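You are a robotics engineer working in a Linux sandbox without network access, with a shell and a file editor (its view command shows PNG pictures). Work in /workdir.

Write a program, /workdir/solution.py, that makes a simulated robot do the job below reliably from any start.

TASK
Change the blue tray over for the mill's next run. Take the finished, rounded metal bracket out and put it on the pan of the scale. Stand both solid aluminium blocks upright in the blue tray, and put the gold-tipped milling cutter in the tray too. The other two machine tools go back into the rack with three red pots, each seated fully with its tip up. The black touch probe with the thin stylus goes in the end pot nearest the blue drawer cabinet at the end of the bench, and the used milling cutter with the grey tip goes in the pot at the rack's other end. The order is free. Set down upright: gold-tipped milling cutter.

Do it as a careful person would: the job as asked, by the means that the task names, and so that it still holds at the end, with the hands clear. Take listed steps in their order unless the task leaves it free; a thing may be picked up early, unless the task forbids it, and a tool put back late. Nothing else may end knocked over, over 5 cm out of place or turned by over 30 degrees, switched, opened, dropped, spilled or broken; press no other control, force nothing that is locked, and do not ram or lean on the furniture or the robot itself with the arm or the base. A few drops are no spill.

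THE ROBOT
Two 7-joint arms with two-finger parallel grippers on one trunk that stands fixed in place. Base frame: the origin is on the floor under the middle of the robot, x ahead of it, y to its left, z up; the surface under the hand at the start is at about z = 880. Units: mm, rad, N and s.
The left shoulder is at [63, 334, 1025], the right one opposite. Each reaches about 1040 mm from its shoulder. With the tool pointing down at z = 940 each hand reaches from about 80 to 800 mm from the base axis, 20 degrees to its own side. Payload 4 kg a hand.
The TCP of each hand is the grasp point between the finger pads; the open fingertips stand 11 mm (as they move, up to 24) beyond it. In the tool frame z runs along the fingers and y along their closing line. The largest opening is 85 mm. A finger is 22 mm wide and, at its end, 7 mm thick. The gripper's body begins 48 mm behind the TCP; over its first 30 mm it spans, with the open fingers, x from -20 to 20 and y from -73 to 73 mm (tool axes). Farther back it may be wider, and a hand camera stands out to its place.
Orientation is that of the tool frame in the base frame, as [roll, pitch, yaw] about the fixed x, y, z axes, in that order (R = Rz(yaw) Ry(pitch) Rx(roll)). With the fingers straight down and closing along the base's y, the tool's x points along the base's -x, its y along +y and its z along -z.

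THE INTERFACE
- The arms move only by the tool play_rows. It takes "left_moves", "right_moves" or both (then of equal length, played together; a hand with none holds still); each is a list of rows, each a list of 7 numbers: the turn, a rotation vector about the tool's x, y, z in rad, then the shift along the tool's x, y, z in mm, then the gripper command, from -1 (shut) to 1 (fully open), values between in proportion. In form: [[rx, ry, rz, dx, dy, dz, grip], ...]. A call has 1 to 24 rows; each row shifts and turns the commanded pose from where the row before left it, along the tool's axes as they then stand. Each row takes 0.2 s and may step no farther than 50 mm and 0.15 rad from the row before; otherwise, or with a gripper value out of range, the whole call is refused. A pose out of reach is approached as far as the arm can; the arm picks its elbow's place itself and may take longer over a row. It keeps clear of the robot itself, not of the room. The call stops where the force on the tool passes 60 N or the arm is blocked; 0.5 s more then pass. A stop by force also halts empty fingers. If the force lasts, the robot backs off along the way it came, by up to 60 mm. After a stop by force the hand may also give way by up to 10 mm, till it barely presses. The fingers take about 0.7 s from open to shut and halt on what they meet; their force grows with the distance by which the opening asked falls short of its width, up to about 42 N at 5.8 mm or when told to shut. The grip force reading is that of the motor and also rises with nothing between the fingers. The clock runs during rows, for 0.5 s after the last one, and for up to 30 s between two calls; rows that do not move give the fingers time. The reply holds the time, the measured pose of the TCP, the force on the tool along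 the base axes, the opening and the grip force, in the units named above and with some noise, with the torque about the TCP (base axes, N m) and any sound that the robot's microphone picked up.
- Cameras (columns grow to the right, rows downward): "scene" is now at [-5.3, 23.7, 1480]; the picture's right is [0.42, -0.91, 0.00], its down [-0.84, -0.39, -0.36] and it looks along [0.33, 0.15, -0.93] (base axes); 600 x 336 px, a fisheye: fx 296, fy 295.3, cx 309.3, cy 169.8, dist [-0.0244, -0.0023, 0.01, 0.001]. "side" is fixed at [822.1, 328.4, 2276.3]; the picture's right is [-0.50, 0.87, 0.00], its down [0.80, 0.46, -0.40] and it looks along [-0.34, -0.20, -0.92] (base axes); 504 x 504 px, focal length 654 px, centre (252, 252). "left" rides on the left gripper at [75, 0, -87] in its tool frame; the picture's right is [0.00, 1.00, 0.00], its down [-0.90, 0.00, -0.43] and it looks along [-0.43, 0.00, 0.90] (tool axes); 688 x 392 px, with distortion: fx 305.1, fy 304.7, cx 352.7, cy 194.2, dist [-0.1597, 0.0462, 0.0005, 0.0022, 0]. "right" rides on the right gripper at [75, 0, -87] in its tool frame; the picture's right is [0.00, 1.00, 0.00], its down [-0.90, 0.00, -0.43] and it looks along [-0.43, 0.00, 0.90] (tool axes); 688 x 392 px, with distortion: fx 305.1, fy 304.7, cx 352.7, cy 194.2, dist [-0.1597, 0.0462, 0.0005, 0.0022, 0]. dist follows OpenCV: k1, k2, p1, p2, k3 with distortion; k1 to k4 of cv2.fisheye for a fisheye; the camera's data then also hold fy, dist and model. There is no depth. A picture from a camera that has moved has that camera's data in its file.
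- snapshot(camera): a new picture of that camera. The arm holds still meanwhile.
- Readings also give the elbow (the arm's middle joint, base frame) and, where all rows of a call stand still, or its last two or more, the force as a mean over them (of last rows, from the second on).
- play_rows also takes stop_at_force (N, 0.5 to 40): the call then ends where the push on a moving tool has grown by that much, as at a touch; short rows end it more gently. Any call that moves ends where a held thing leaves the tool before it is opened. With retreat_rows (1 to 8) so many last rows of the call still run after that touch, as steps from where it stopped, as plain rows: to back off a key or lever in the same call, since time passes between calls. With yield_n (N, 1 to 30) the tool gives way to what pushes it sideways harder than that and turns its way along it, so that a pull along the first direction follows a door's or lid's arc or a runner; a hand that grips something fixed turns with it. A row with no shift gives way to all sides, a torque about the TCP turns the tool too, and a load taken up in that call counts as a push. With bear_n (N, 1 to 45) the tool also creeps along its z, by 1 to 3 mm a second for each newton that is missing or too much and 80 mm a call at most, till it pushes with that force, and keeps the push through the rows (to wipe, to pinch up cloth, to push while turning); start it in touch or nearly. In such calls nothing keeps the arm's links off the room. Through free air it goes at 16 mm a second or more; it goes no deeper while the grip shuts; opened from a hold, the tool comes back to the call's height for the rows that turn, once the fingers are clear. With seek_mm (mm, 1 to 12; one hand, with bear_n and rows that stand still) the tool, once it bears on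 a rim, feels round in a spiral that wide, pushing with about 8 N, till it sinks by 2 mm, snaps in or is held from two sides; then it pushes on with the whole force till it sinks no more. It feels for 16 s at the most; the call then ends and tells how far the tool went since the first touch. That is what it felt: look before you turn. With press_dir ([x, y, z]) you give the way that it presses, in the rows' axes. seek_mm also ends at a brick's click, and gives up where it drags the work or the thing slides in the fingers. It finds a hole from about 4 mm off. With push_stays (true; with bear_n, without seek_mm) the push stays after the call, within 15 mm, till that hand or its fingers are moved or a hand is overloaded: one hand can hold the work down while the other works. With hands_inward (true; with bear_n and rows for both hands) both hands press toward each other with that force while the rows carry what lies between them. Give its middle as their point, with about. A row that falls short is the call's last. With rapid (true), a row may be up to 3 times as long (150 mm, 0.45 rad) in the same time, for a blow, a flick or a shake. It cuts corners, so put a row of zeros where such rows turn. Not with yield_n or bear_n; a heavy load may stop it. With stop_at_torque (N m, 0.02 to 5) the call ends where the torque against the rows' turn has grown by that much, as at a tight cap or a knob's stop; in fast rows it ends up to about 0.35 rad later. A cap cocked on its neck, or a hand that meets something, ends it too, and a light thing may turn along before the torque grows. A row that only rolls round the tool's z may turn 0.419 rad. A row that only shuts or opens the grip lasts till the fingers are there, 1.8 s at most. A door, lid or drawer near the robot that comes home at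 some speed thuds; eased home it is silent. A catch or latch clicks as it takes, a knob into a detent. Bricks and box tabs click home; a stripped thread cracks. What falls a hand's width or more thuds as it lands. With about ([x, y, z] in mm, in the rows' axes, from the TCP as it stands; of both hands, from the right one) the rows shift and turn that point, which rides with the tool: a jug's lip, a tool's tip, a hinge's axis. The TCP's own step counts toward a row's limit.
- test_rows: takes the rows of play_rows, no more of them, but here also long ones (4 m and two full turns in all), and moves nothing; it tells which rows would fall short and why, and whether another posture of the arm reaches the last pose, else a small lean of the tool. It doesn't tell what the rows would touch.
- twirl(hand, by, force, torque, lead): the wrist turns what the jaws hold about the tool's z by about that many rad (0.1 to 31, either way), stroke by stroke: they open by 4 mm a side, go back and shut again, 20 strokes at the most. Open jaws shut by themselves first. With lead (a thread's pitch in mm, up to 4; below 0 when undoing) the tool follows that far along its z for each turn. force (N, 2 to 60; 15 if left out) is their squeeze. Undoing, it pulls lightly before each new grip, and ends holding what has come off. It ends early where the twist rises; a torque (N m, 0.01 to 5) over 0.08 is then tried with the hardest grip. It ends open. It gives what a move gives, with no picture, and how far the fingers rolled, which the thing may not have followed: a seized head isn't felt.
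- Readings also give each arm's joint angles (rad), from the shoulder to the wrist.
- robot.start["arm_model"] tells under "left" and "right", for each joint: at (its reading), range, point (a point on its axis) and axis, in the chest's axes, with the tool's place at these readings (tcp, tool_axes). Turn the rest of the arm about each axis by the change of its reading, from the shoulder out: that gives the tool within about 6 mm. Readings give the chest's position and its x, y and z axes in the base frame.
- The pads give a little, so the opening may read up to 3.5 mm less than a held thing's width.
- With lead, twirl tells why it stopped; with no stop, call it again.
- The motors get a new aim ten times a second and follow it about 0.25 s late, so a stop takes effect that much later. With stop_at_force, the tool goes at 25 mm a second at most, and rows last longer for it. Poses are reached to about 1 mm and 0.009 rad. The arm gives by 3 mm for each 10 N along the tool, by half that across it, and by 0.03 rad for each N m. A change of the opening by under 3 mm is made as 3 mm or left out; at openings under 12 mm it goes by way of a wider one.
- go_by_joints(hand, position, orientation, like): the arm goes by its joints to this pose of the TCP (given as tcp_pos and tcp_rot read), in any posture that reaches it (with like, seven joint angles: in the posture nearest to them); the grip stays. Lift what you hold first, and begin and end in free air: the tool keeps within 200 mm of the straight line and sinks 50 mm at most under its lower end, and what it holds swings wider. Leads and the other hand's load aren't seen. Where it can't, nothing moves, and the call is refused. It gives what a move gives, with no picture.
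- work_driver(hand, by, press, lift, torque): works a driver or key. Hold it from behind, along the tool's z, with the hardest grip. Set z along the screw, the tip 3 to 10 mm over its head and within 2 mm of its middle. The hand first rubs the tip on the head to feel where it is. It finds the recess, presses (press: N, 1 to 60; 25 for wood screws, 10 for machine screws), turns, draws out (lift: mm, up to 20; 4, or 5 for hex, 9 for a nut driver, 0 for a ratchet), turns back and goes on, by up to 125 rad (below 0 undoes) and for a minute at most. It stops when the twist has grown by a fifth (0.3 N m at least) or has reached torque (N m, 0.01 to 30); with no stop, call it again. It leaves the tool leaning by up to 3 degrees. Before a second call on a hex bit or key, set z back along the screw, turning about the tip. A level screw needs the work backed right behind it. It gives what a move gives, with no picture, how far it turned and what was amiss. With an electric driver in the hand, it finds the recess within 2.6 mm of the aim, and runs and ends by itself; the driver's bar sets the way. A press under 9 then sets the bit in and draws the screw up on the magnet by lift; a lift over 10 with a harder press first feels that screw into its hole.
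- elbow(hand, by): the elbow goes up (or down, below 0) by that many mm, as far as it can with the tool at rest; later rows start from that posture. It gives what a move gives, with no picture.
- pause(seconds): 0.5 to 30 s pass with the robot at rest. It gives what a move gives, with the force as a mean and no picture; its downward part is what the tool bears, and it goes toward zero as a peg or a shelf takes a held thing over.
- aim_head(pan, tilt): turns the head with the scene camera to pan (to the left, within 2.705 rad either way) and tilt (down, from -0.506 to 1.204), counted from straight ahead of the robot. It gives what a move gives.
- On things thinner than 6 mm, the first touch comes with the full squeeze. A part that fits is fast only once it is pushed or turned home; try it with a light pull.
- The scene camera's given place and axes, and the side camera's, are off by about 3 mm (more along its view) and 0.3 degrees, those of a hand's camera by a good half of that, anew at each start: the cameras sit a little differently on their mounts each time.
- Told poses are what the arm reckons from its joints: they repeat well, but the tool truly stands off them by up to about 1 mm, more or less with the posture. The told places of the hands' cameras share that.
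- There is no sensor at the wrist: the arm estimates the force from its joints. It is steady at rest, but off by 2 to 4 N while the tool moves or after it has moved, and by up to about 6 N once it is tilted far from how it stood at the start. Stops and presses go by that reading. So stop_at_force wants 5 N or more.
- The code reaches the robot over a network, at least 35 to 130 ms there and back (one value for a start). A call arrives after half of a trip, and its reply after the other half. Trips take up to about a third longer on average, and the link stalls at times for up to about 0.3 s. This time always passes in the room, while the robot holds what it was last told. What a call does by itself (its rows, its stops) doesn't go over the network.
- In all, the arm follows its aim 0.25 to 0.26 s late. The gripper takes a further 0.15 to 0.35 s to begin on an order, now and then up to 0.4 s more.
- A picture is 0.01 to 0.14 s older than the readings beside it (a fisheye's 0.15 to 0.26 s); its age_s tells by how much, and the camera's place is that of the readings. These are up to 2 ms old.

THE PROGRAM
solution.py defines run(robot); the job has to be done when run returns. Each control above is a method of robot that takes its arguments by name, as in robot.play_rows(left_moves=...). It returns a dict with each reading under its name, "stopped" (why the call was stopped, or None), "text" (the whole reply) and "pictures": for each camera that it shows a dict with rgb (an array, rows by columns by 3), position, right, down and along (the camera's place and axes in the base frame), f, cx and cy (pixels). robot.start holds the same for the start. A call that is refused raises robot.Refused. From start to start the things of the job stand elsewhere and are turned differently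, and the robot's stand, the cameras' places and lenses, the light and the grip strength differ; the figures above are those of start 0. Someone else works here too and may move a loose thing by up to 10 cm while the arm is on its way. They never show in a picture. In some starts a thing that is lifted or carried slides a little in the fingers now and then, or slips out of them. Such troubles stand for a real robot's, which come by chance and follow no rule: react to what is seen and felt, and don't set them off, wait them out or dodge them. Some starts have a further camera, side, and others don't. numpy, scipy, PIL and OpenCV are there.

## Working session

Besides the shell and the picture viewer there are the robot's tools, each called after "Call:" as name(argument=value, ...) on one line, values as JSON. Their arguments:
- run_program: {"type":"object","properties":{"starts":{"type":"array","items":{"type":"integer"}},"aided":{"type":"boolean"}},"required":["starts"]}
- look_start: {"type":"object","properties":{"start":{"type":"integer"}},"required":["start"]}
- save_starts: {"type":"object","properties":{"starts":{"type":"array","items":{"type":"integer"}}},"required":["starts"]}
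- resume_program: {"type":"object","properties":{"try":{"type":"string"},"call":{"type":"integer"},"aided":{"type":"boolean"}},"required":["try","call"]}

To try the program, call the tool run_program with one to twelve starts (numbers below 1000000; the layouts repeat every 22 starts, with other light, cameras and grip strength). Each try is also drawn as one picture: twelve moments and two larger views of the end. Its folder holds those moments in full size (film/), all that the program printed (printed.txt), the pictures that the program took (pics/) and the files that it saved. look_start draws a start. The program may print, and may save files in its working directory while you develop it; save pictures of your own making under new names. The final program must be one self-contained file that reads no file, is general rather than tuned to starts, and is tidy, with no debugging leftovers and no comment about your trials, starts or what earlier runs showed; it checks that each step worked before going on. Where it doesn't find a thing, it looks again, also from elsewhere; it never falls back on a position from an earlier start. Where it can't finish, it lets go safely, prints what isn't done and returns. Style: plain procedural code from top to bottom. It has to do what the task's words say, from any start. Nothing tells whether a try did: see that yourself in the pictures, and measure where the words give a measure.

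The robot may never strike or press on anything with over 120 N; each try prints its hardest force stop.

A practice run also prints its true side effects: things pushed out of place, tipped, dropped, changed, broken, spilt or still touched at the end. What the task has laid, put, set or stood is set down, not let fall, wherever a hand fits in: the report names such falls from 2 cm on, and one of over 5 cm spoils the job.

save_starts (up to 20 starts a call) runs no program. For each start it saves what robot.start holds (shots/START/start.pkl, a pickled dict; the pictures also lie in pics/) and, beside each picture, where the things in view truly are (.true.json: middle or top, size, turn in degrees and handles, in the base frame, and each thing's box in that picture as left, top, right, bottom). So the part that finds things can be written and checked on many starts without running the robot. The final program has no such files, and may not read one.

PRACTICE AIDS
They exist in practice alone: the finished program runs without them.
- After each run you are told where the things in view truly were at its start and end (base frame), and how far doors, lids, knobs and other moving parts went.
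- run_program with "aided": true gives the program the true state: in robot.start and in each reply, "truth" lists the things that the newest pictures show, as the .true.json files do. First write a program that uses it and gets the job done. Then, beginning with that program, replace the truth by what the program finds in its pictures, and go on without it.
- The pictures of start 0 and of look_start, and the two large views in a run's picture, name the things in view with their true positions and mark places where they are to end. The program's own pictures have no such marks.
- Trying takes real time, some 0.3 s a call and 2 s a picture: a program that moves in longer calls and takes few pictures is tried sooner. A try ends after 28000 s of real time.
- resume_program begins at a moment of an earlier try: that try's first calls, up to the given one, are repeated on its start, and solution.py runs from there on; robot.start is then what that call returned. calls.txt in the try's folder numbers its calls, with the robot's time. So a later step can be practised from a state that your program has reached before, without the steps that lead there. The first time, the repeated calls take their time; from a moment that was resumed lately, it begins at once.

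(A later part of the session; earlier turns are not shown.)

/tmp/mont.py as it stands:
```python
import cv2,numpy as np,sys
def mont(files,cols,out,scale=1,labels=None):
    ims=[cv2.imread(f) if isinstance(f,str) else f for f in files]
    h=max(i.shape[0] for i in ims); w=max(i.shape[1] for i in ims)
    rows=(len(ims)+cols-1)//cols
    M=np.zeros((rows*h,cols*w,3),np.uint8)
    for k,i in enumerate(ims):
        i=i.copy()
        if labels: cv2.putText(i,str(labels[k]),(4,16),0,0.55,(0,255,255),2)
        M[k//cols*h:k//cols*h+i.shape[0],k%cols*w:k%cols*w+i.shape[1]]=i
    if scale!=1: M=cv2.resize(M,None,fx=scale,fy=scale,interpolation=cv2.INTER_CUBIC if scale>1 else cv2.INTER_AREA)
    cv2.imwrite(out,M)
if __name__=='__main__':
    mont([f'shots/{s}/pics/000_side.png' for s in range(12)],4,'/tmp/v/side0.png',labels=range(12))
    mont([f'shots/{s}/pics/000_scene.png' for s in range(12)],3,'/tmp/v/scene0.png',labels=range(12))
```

View /tmp/v/side0.png

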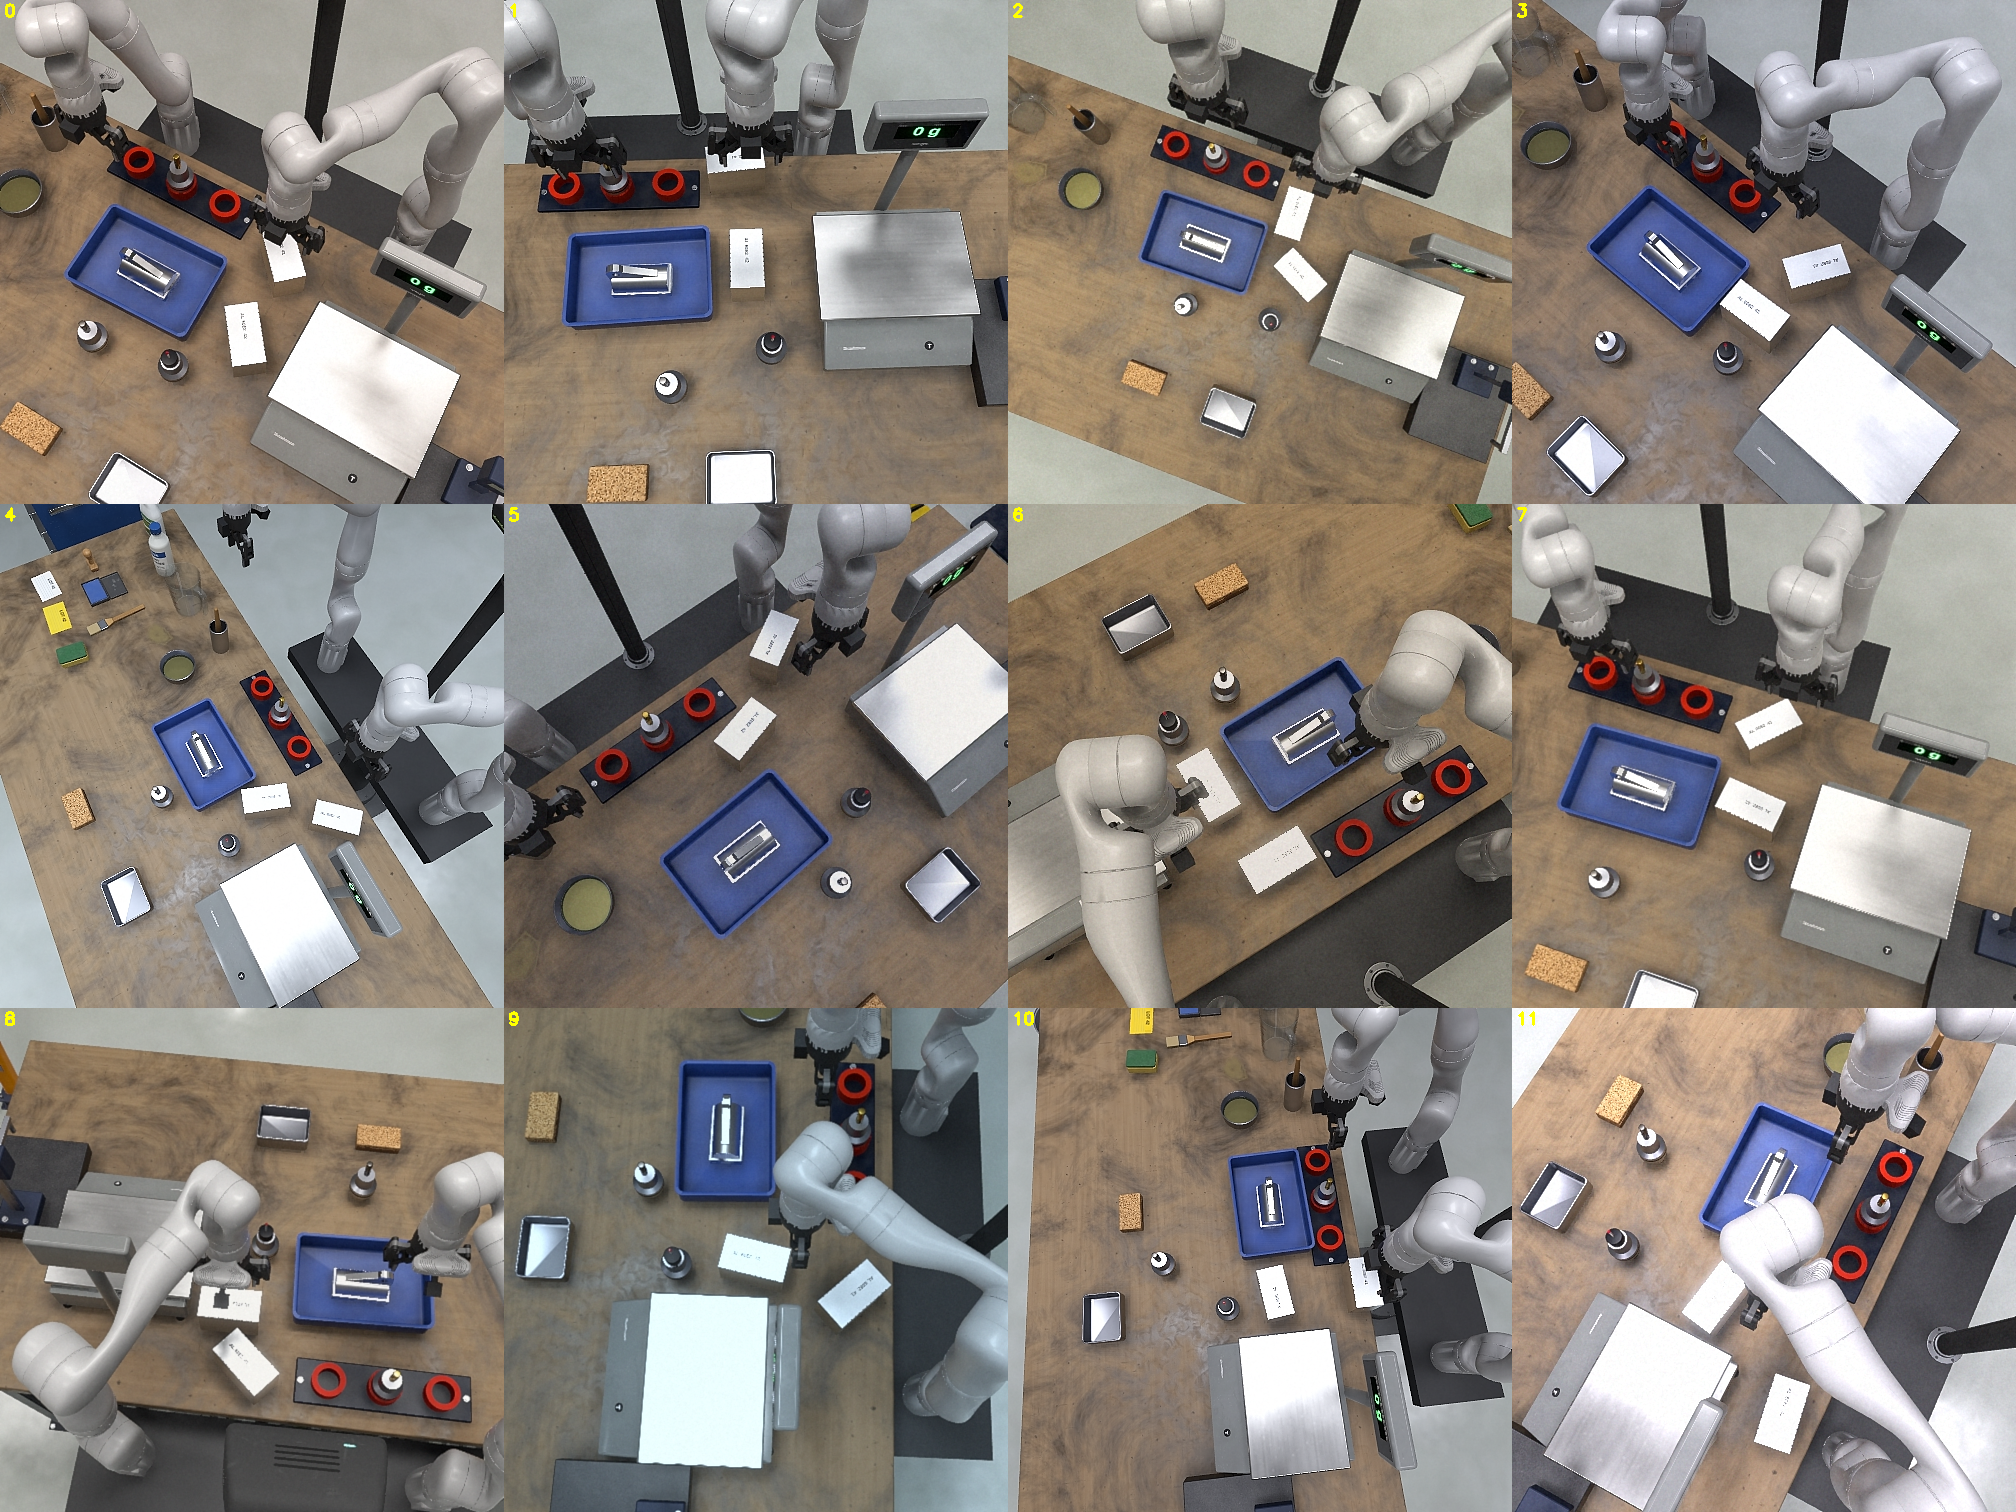

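View /tmp/v/scene0.png

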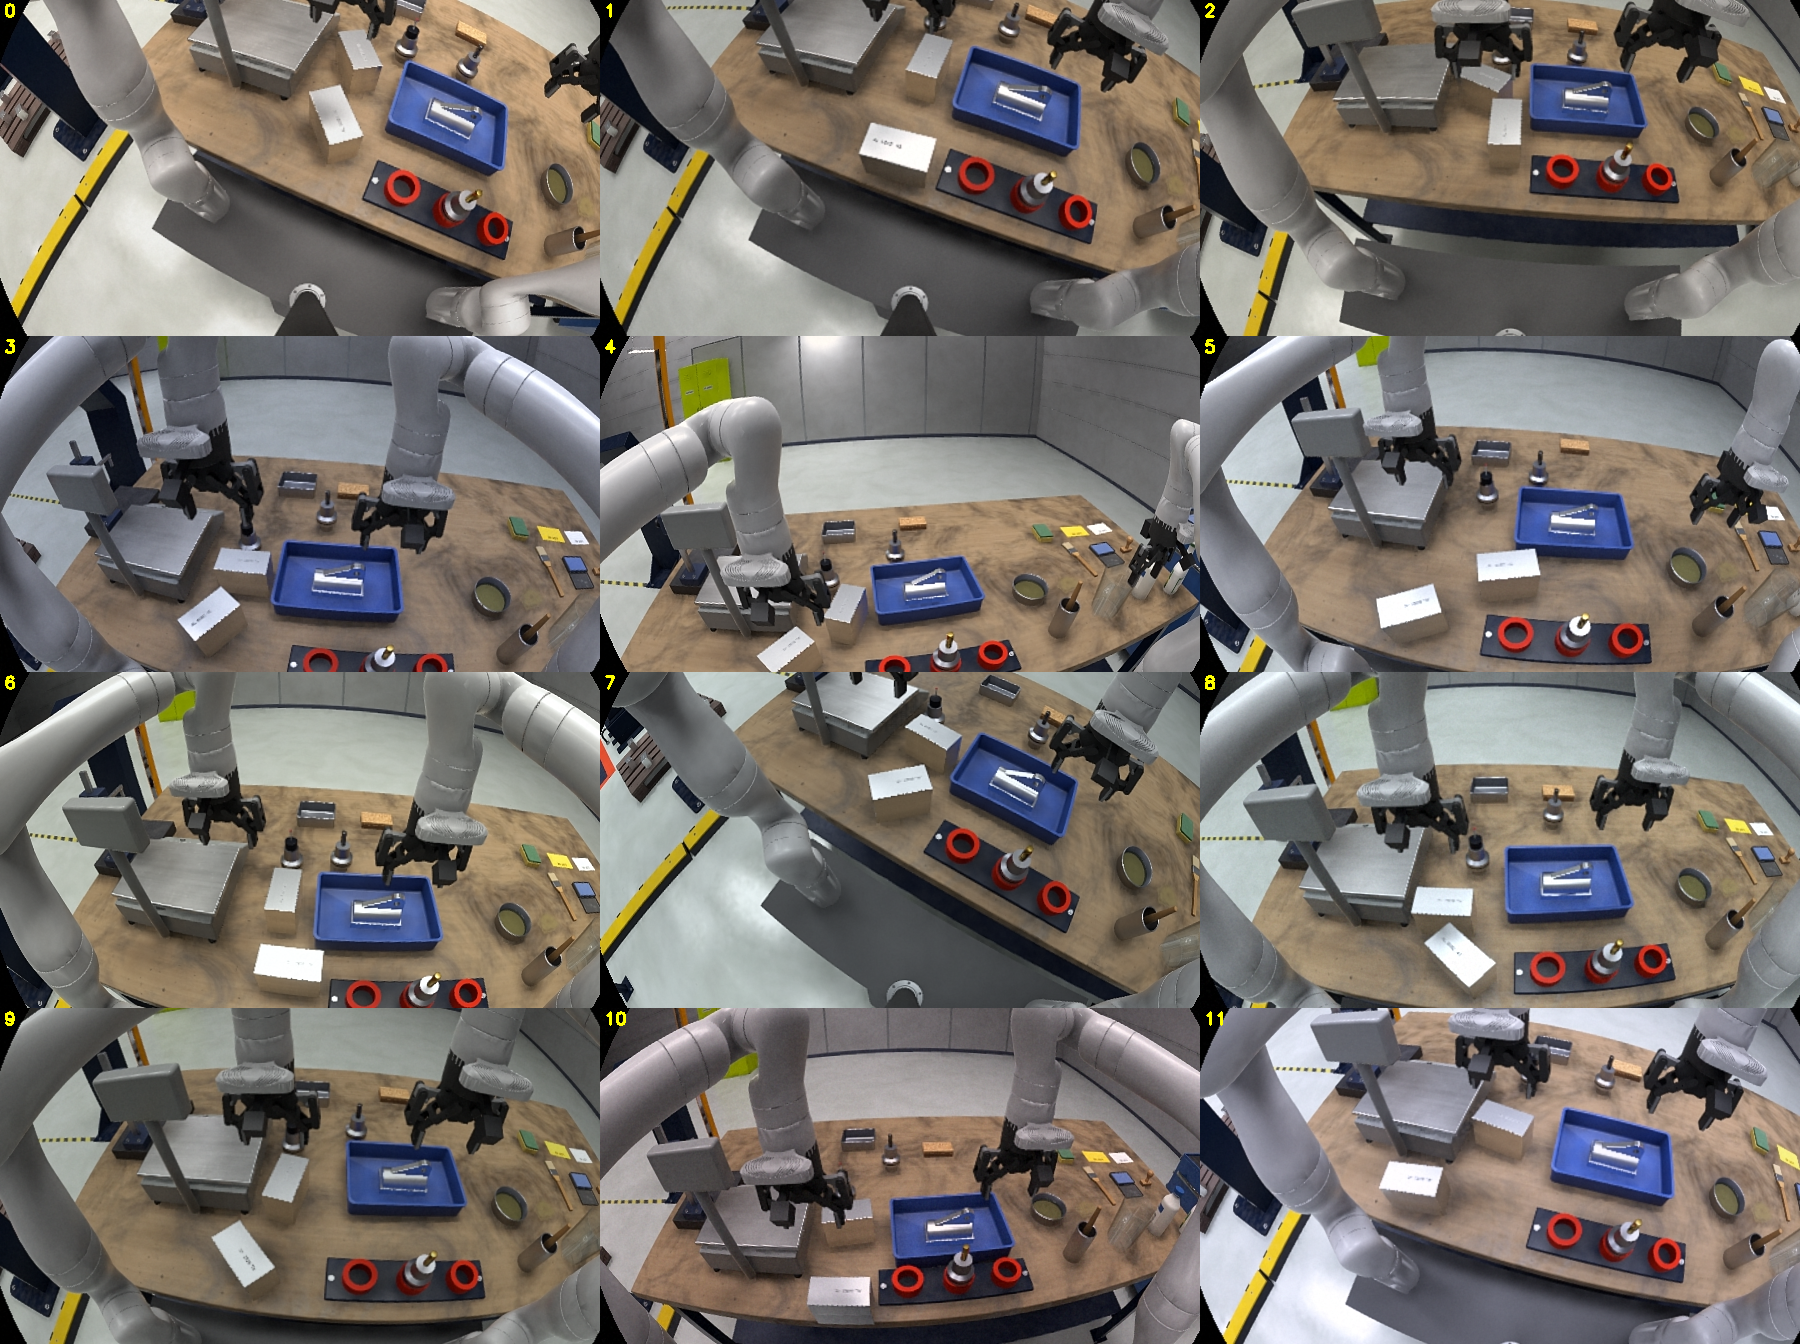

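```bash
cd /workdir; cat > /tmp/m2.py <<'E'
import sys; sys.path.insert(0,'/tmp')
from mont import *
mont([f'shots/{s}/pics/000_side.png' for s in range(12,24)],4,'/tmp/v/side1.png',labels=range(12,24))
mont([f'shots/{s}/pics/000_{c}.png' for s in range(0,6) for c in ('left','right')],3,'/tmp/v/hand0.png',labels=[f'{s}{c}' for s in range(6) for c in 'lr'])
E
python3 /tmp/m2.py
```

```text
(no output)
```

View /tmp/v/side1.png

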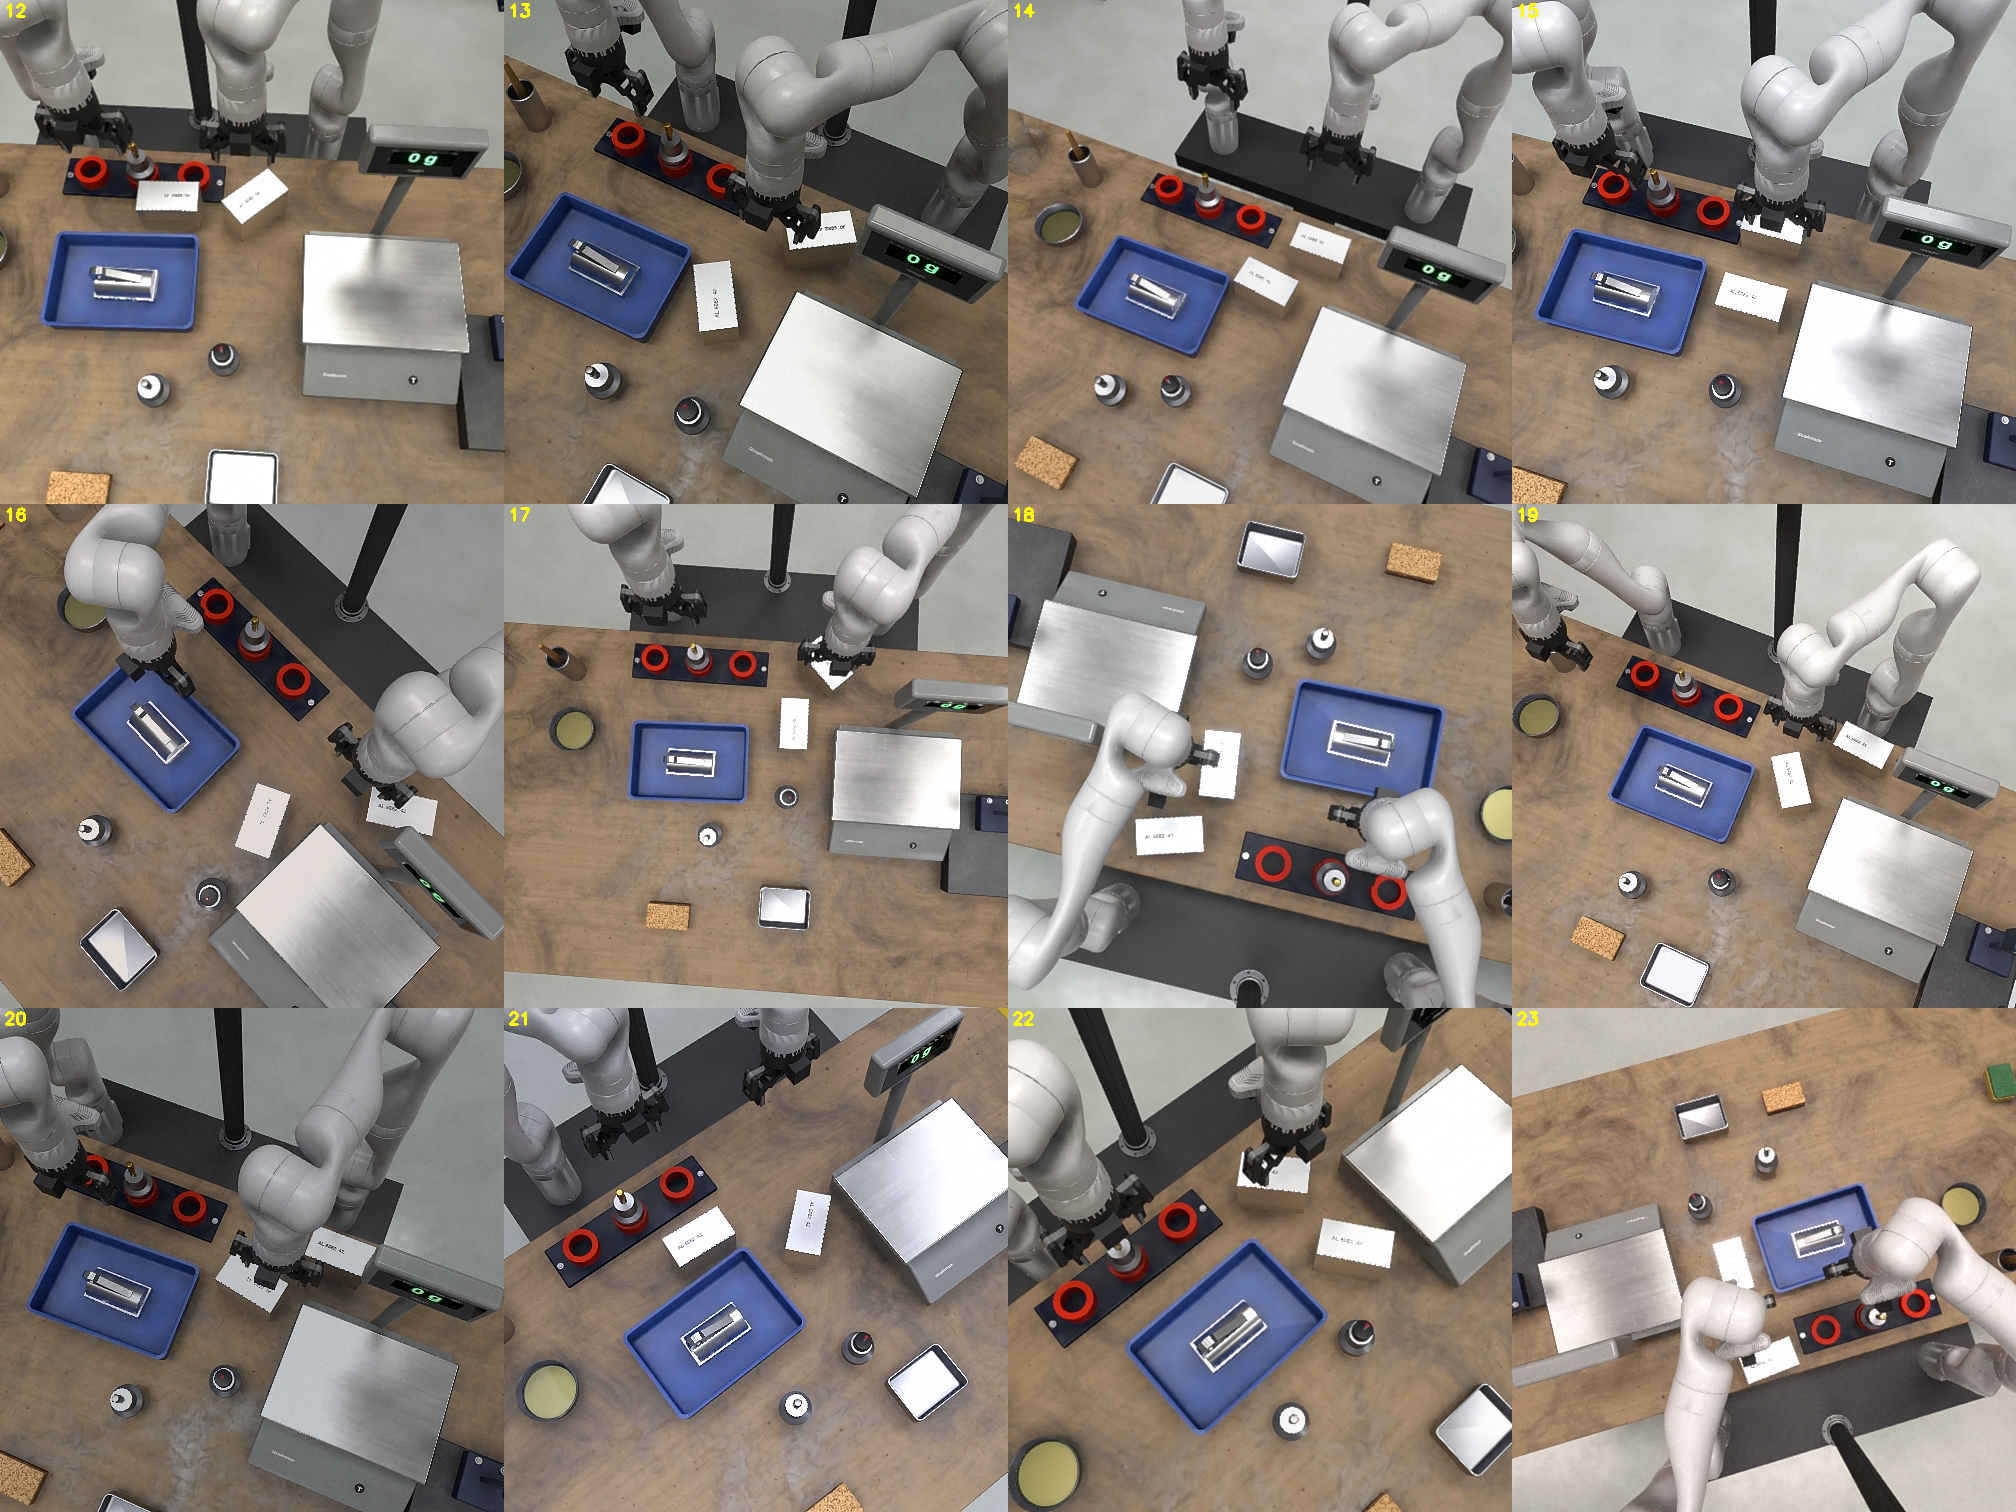

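View /tmp/v/hand0.png

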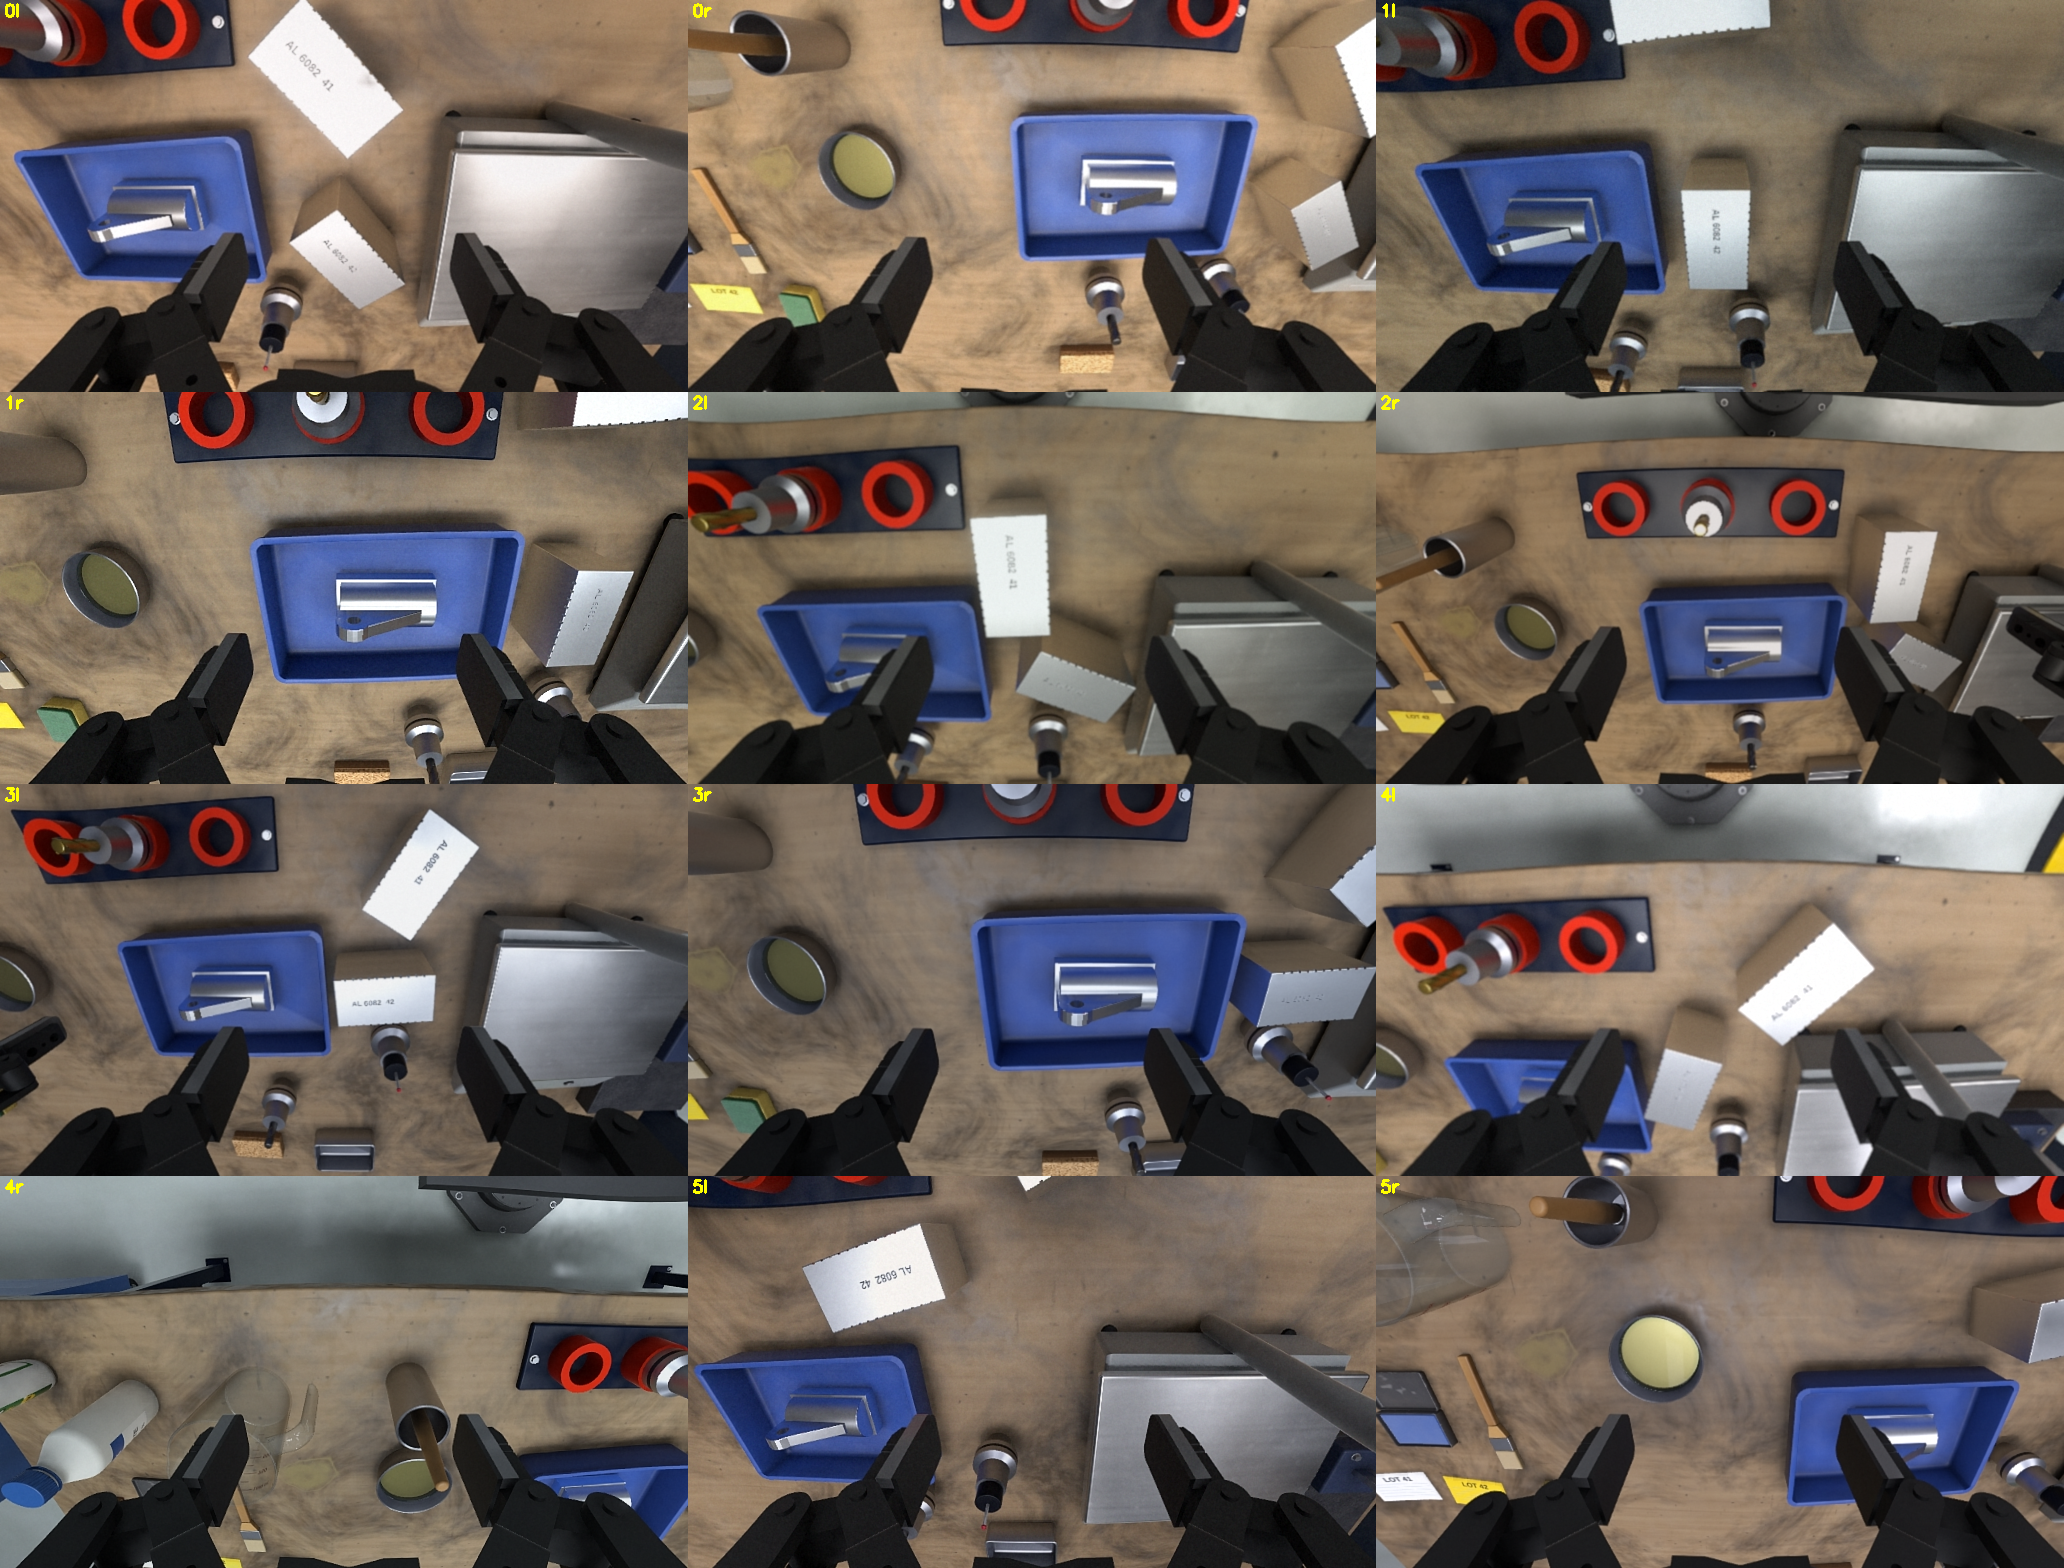

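```bash
mkdir -p /workdir/dev; cd /workdir/dev; cat > base0.py <<'E'
import numpy as np, cv2, pickle, time
from scipy.spatial.transform import Rotation as Rot
def rpy(a): return Rot.from_euler('xyz',a).as_matrix()
def pose(r,h): return np.array(r[h+'_tcp_pos'],float), rpy(r[h+'_tcp_rot'])
def toolR(yaw,tilt=0):
    # yaw: heading of the approach, tilt: lean from straight down toward that heading
    D=np.diag([-1.,1,-1])
    return Rot.from_euler('z',yaw).as_matrix()@Rot.from_euler('y',-tilt).as_matrix()@D
S={}
def rows_to(p0,R0,p,R,g,step=40,turn=0.12):
    rv=Rot.from_matrix(R0.T@R).as_rotvec()
    n=int(max(1,np.ceil(np.linalg.norm(p-p0)/step),np.ceil(np.linalg.norm(rv)/turn)))
    rows=[]
    for i in range(n):
        Ri=R0@Rot.from_rotvec(rv*i/n).as_matrix()
        rows.append([*map(float,rv/n),*map(float,Ri.T@(p-p0)/n),g])
    return rows
def go(robot,h,p,R,g=1,step=40,**kw):
    p=np.array(p,float)
    p0,R0=pose(S['r'],h)
    rows=rows_to(p0,R0,p,R,g,step)
    for i in range(0,len(rows),24):
        S['r']=robot.play_rows(**{h+'_moves':rows[i:i+24]},**kw)
    p1,R1=pose(S['r'],h)
    print('go',h,p.round(1),'err',(p1-p).round(1),np.degrees(Rot.from_matrix(R1@R.T).as_rotvec()).round(2),S['r']['stopped'],'F',S['r'][h+'_force'],'w',S['r'][h+'_gripper_width'],S['r'][h+'_grip_force'],'q',S['r'][h+'_joint angles'],list(S['r'].get('pictures',{})))
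    return S['r']
E
cat > ex1.py <<'E'
def run(robot):
    S['r']=robot.start
    print(robot.start.get('truth'))
    print([a for a in dir(robot) if not a.startswith('_')])
    r=go(robot,'right',[470,-146,1120],toolR(0)); print(r['text']); print(r.keys())
    robot.snapshot(camera='right')
    r=robot.test_rows(right_moves=[[0,0,0,-500,0,100,1]]); print(r)
    go(robot,'right',[480,-146,1040],toolR(0,0.5)); robot.snapshot(camera='right')
    go(robot,'right',[560,-230,1090],toolR(0,0.6)); robot.snapshot(camera='right')
    go(robot,'right',[560,-400,1100],toolR(1.2,0.7)); robot.snapshot(camera='right')
    go(robot,'right',[640,-270,1020],toolR(1.3,1.0)); robot.snapshot(camera='right')
    go(robot,'right',[640,-270,1120],toolR(1.3,0.7))
    go(robot,'right',[500,-300,1120],toolR(0,0))
    go(robot,'right',[290,-320,1100],toolR(0,0)); robot.snapshot(camera='right')
    go(robot,'right',[280,-320,1000],toolR(0,0)); robot.snapshot(camera='right')
    go(robot,'right',[400,-320,1150],toolR(0,0))
    r=robot.aim_head(pan=0.8,tilt=0.7); robot.snapshot(camera='scene')
    r=robot.aim_head(pan=-1.1,tilt=0.7); robot.snapshot(camera='scene')
E
cat base0.py ex1.py > ../solution.py
```

```text
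(no output)
```

Call:
run_program(starts=[0], aided=true)

```text
start 0: the program ran to its end; ended at 22 s after 22 calls; force stops 0; side effects: oil brush tipped; brush pot tipped; brush pot was pushed out of place; oil brush was pushed out of place; picture: runs/004_start0/film.png
truly, at the start (base frame, mm): milled bracket middle [470.0, -146.0, 932.0], turned 90.0 degrees; parts scale pan top [480.0, 384.0, 985.0], turned 90.0 degrees; aluminium block middle [304.0, 106.0, 930.0], turned 43.0 degrees; parts tray top [470.0, -146.0, 884.0], turned 92.0 degrees; aluminium block middle [503.0, 125.0, 930.0], turned 38.0 degrees; used milling cutter middle [656.0, -162.0, 951.0], turned -65.0 degrees; right tool rack pot top [240.0, -80.0, 892.0], turned 90.0 degrees; touch probe middle [625.0, 21.0, 958.0], turned -171.0 degrees; left tool rack pot top [240.0, -320.0, 892.0], turned 90.0 degrees; gold-tipped milling cutter middle [240.0, -200.0, 964.0], turned 90.0 degrees; parts tray middle [470.0, -146.0, 910.0], turned 92.0 degrees; parts scale middle [500.0, 384.0, 1090.0], turned 90.0 degrees; oil brush middle [280.0, -550.0, 979.0], turned 90.0 degrees; brush pot middle [280.0, -550.0, 935.0], turned 90.0 degrees; oil dish middle [450.0, -530.0, 898.0], turned 90.0 degrees
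truly, at the end (base frame, mm): milled bracket middle [470.0, -146.0, 932.0], turned 90.0 degrees; parts scale pan top [480.0, 384.0, 985.0], turned 90.0 degrees; aluminium block middle [304.0, 106.0, 930.0], turned 43.0 degrees; parts tray top [470.0, -146.0, 884.0], turned 92.0 degrees; aluminium block middle [503.0, 125.0, 930.0], turned 38.0 degrees; used milling cutter middle [656.0, -162.0, 951.0], turned -65.0 degrees; right tool rack pot top [240.0, -80.0, 892.0], turned 90.0 degrees; touch probe middle [625.0, 21.0, 958.0], turned -171.0 degrees; left tool rack pot top [240.0, -320.0, 892.0], turned 90.0 degrees; gold-tipped milling cutter middle [240.0, -200.0, 964.0], turned 90.0 degrees; oil brush middle [344.0, -381.0, 891.0], turned 131.0 degrees; brush pot middle [284.0, -437.0, 910.0], turned -47.0 degrees; parts tray middle [470.0, -146.0, 910.0], turned 92.0 degrees; oil dish middle [452.0, -530.0, 898.0], turned 89.0 degrees; parts scale middle [500.0, 384.0, 1090.0], turned 90.0 degrees
ol rack pot', 'top': [240.0, -80.0, 892.0], 'size': [49.0, 49.0], 'yaw': 90.0}, {'name': 'touch probe', 'centre': [625.0, 21.0, 958.0], 'size': [63.0, 63.0, 156.0], 'yaw': -171.0, 'tilt': 0, 'foot_top_z': [880.0, 1036.0]}, {'name': 'left tool rack pot', 'top': [240.0, -320.0, 892.0], 'size': [49.0, 49.0], 'yaw': 90.0}, {'name': 'gold-tipped milling cutter', 'centre': [240.0, -200.0, 964.0], 'size': [63.0, 63.0, 142.0], 'yaw': 90.0, 'tilt': 0, 'foot_top_z': [893.0, 1035.0]}, {'name': 'parts tray', 'centre': [470.0, -146.0, 910.0], 'size': [300.0, 200.0, 60.0], 'yaw': 92.0, 'tilt': 0, 'foot_top_z': [880.0, 940.0]}, {'name': 'parts scale', 'centre': [500.0, 384.0, 1090.0], 'size': [320.0, 360.0, 420.0], 'yaw': 90.0, 'tilt': 0, 'foot_top_z': [880.0, 1300.0]}, {'name':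 'oil dish', 'centre': [450.0, -530.0, 898.0], 'size': [120.0, 117.0, 35.0], 'yaw': 90.0, 'tilt': 0, 'foot_top_z': [880.0, 915.0]}], 'pictures': {}}
go right [ 480. -146. 1040.] err [ 0.2  0.9 -0.7] [-0.28  0.12 -0.47] None F [0.8, 1.2, 1.6] w 85.1 0.0 q [2.555, -0.377, 1.646, 1.925, 0.913, 1.021, 1.857] []
go right [ 560. -230. 1090.] err [ 0.  -0.6 -0.1] [0.31 0.17 0.42] None F [1.1, 1.8, 1.4] w 85.1 0.1 q [2.241, -0.459, 1.518, 1.817, 0.976, 0.998, 2.122] []
go right [ 560. -400. 1100.] err [-2.8 47.1 22.4] [ -1.65  -0.76 -19.81] stopped in row 8 (right hand): the arm was blocked (upper arm on something outside); the commanded pose is now the measured one F [0.7, 1.6, 1.6] w 85.1 0.1 q [2.344, -1.438, 0.476, 1.588, 1.417, 1.969, 3.061] []
go right [ 640. -270. 1020.] err [-81.7 -75.1 105.2] [-16.6    6.05 -24.5 ] None F [0.2, 1.1, 2.3] w 85.1 0.0 q [2.417, -1.466, 0.389, 1.593, 1.485, 2.049, 3.061] []
go right [ 640. -270. 1120.] err [-81.6 -74.2   4.9] [ -1.21  -1.89 -24.29] None F [0.3, 0.9, 2.5] w 85.1 0.0 q [2.419, -1.468, 0.389, 1.592, 1.482, 2.049, 3.061] []
go right [ 500. -300. 1120.] err [ 2.2 -4.  -5. ] [ 0.5   1.09 -0.61] None F [0.6, -0.5, -0.9] w 85.1 0.0 q [2.44, -0.796, 1.424, 1.272, 0.817, 1.888, 2.375] []
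go right [ 290. -320. 1100.] err [ 0.2 -1.2 -1.4] [ 0.32 -0.4   0.32] None F [0.9, -0.4, 0.0] w 85.1 0.2 q [1.78, -0.682, 0.834, 1.887, 0.497, 1.724, 2.162] []
go right [ 280. -320. 1000.] err [-1.1 -0.2  0.6] [-0.32  0.4   0.09] None F [1.6, 0.8, -0.1] w 85.1 0.1 q [1.812, -0.721, 0.969, 2.176, 0.578, 1.459, 2.082] []
go right [ 400. -320. 1150.] err [-0.4 -0.4  0. ] [ 0.21 -0.11  0.09] None F [1.0, 0.1, -1.7] w 85.1 0.1 q [2.091, -0.632, 1.197, 1.491, 0.609, 1.85, 2.363] []
```

```bash
cd /workdir/runs/004_start0; ls . pics film; cut -c1-700 printed.txt | head -30; cat calls.txt | cut -c1-200| head -30; python3 -c "
import sys,glob; sys.path.insert(0,'/tmp')
from mont import *
f=sorted(glob.glob('pics/*.png'))[4:]; print(f)
mont(f,3,'/tmp/v/a.png',labels=[x[5:] for x in f])"
```

```text
.:
calls.txt
film
film.png
pics
printed.txt
solution.py

film:
00_0s.png
01_6s.png
02_6s.png
03_11s.png
04_11s.png
05_17s.png
06_17s.png
07_20s.png
08_20s.png
09_22s.png
10_22s.png
11_22s.png

pics:
000_left.json
000_left.png
000_right.json
000_right.png
000_scene.json
000_scene.png
000_side.json
000_side.png
002_right.json
002_right.png
005_right.json
005_right.png
008_right.json
008_right.png
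010_right.json
010_right.png
012_right.json
012_right.png
017_right.json
017_right.png
020_right.json
020_right.png
023_scene.json
023_scene.png
025_scene.json
025_scene.png
[{'name': 'milled bracket', 'centre': [470.0, -146.0, 932.0], 'size': [128.0, 69.0, 97.0], 'yaw': 90.0, 'tilt': 0, 'foot_top_z': [884.0, 981.0]}, {'name': 'parts scale pan', 'top': [480.0, 384.0, 985.0], 'size': [296.0, 220.0], 'yaw': 90.0}, {'name': 'aluminium block', 'centre': [304.0, 106.0, 930.0], 'size': [130.0, 70.0, 100.0], 'yaw': 43.0, 'tilt': 0, 'foot_top_z': [880.0, 980.0]}, {'name': 'parts tray', 'top': [470.0, -146.0, 884.0], 'size': [292.0, 192.0], 'yaw': 92.0}, {'name': 'aluminium block', 'centre': [503.0, 125.0, 930.0], 'size': [130.0, 70.0, 100.0], 'yaw': 38.0, 'tilt': 0, 'foot_top_z': [880.0, 980.0]}, {'name': 'used milling cutter', 'centre': [656.0, -162.0, 951.0], 'size': 
['Refused', 'start']
go right [ 470. -146. 1120.] err [ 0.4 -1.1  1.1] [ 0.09 -0.11  0.21] None F [0.8, 0.2, 0.9] w 85.1 0.0 q [2.8, -0.623, 1.705, 1.253, 0.628, 1.749, 2.211] []
time: 2.3
left_tcp_pos: [354.4, 127.3, 1168.5]
left_tcp_rot: [-3.14, 0.002, -3.14]
left_force: [0.3, 0.1, 0.4]
left_torque: [-0.02, 0.15, -0.04]
left_gripper_width: 85.1
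left_grip_force: 0.0
left_joint angles: [0.59, 0.105, -0.012, 1.354, 0.002, 1.679, 2.539]
left_elbow: [100.1, 310.0, 1443.0]
right_tcp_pos: [470.4, -147.1, 1121.1]
right_tcp_rot: [3.14, 0.002, -3.138]
right_force: [0.8, 0.2, 0.9]
right_torque: [-0.03, 0.11, -0.05]
right_gripper_width: 85.1
right_grip_force: 0.0
right_joint angles: [2.8, -0.623, 1.705, 1.253, 0.628, 1.749, 2.211]
right_elbow: [290.9, -398.9, 1370.1]
right joints allow a turn about the tool's z of: [5.585, -1.047]
chest position: [0.0, -0.2, 1024.9]
chest axes: [[1.0, 0.0, 0.0], [0.0, 1.0, 0.0], [0.0, 0.0, 1.0]]
head pan, tilt: [0.436, 1.201]
dict_keys(['stopped', 'text', 'time', 'left_tcp_pos', 'left_tcp_rot', 'left_force', 'left_torque', 'left_gripper_width', 'left_grip_force', 'left_joint angles', 'left_elbow', 'right_tcp_pos', 'right_tcp_rot', 'right_force', 'right_torque', 'right_gripper_width', 'right_grip_force', 'right_joint angles', 'right_elbow', "right joints allow a turn about the tool's z of", 'chest position', 'chest axes', 'head pan, tilt', 'truth', 'pictures'])
{'stopped': None, 'text': 'right hand would fall short: row 1 (row 1: joint 1 at its end (1 is at the shoulder); short by 369.0 mm and 0.0 rad; no clear posture reaches the last pose from here)', 'right hand would fall short': 'row 1 (row 1: joint 1 at its end (1 is at the shoulder); short by 369.0 mm and 0.0 rad; no clear posture reaches the last pose from here)', 'truth': [{'name': 'milled bracket', 'centre': [470.0, -146.0, 932.0], 'size': [128.0, 69.0, 97.0], 'yaw': 90.0, 'tilt': 0, 'foot_top_z': [884.0, 981.0]}, {'name': 'parts scale pan', 'top': [480.0, 384.0, 985.0], 'size': [296.0, 220.0], 'yaw': 90.0}, {'name': 'aluminium block', 'centre': [304.0, 106.0, 930.0], 'size': [130.0, 70.0
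go right [ 480. -146. 1040.] err [ 0.2  0.9 -0.7] [-0.28  0.12 -0.47] None F [0.8, 1.2, 1.6] w 85.1 0.0 q [2.555, -0.377, 1.646, 1.925, 0.913, 1.021, 1.857] []
go right [ 560. -230. 1090.] err [ 0.  -0.6 -0.1] [0.31 0.17 0.42] None F [1.1, 1.8, 1.4] w 85.1 0.1 q [2.241, -0.459, 1.518, 1.817, 0.976, 0.998, 2.122] []
go right [ 560. -400. 1100.] err [-2.8 47.1 22.4] [ -1.65  -0.76 -19.81] stopped in row 8 (right hand): the arm was blocked (upper arm on something outside); the commanded pose is now the measured one F [0.7, 1.6, 1.6] w 85.1 0.1 q [2.344, -1.438, 0.476, 1.588, 1.417, 1.969, 3.061] []
go right [ 640. -270. 1020.] err [-81.7 -75.1 105.2] [-16.6    6.05 -24.5 ] None F [0.2, 1.1, 2.3] w 85.1 0.0 q [2.417, -1.466, 0.389, 1.593, 1.485, 2.049, 3.061] []
1 2.3 s play_rows
2 2.4 s snapshot
3 2.5 s test_rows
4 4.7 s play_rows
5 4.8 s snapshot
6 6.1 s play_rows
7 6.2 s snapshot
8 9.7 s play_rows
9 9.8 s snapshot
10 10.6 s play_rows
11 10.6 s snapshot
12 11.4 s play_rows
13 13.9 s play_rows
14 15.7 s play_rows
15 15.7 s snapshot
16 16.9 s play_rows
17 16.9 s snapshot
18 18.5 s play_rows
19 19.9 s aim_head
20 19.9 s snapshot
21 22.2 s aim_head
22 22.3 s snapshot
['pics/002_right.png', 'pics/005_right.png', 'pics/008_right.png', 'pics/010_right.png', 'pics/012_right.png', 'pics/017_right.png', 'pics/020_right.png', 'pics/023_scene.png', 'pics/025_scene.png']
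```

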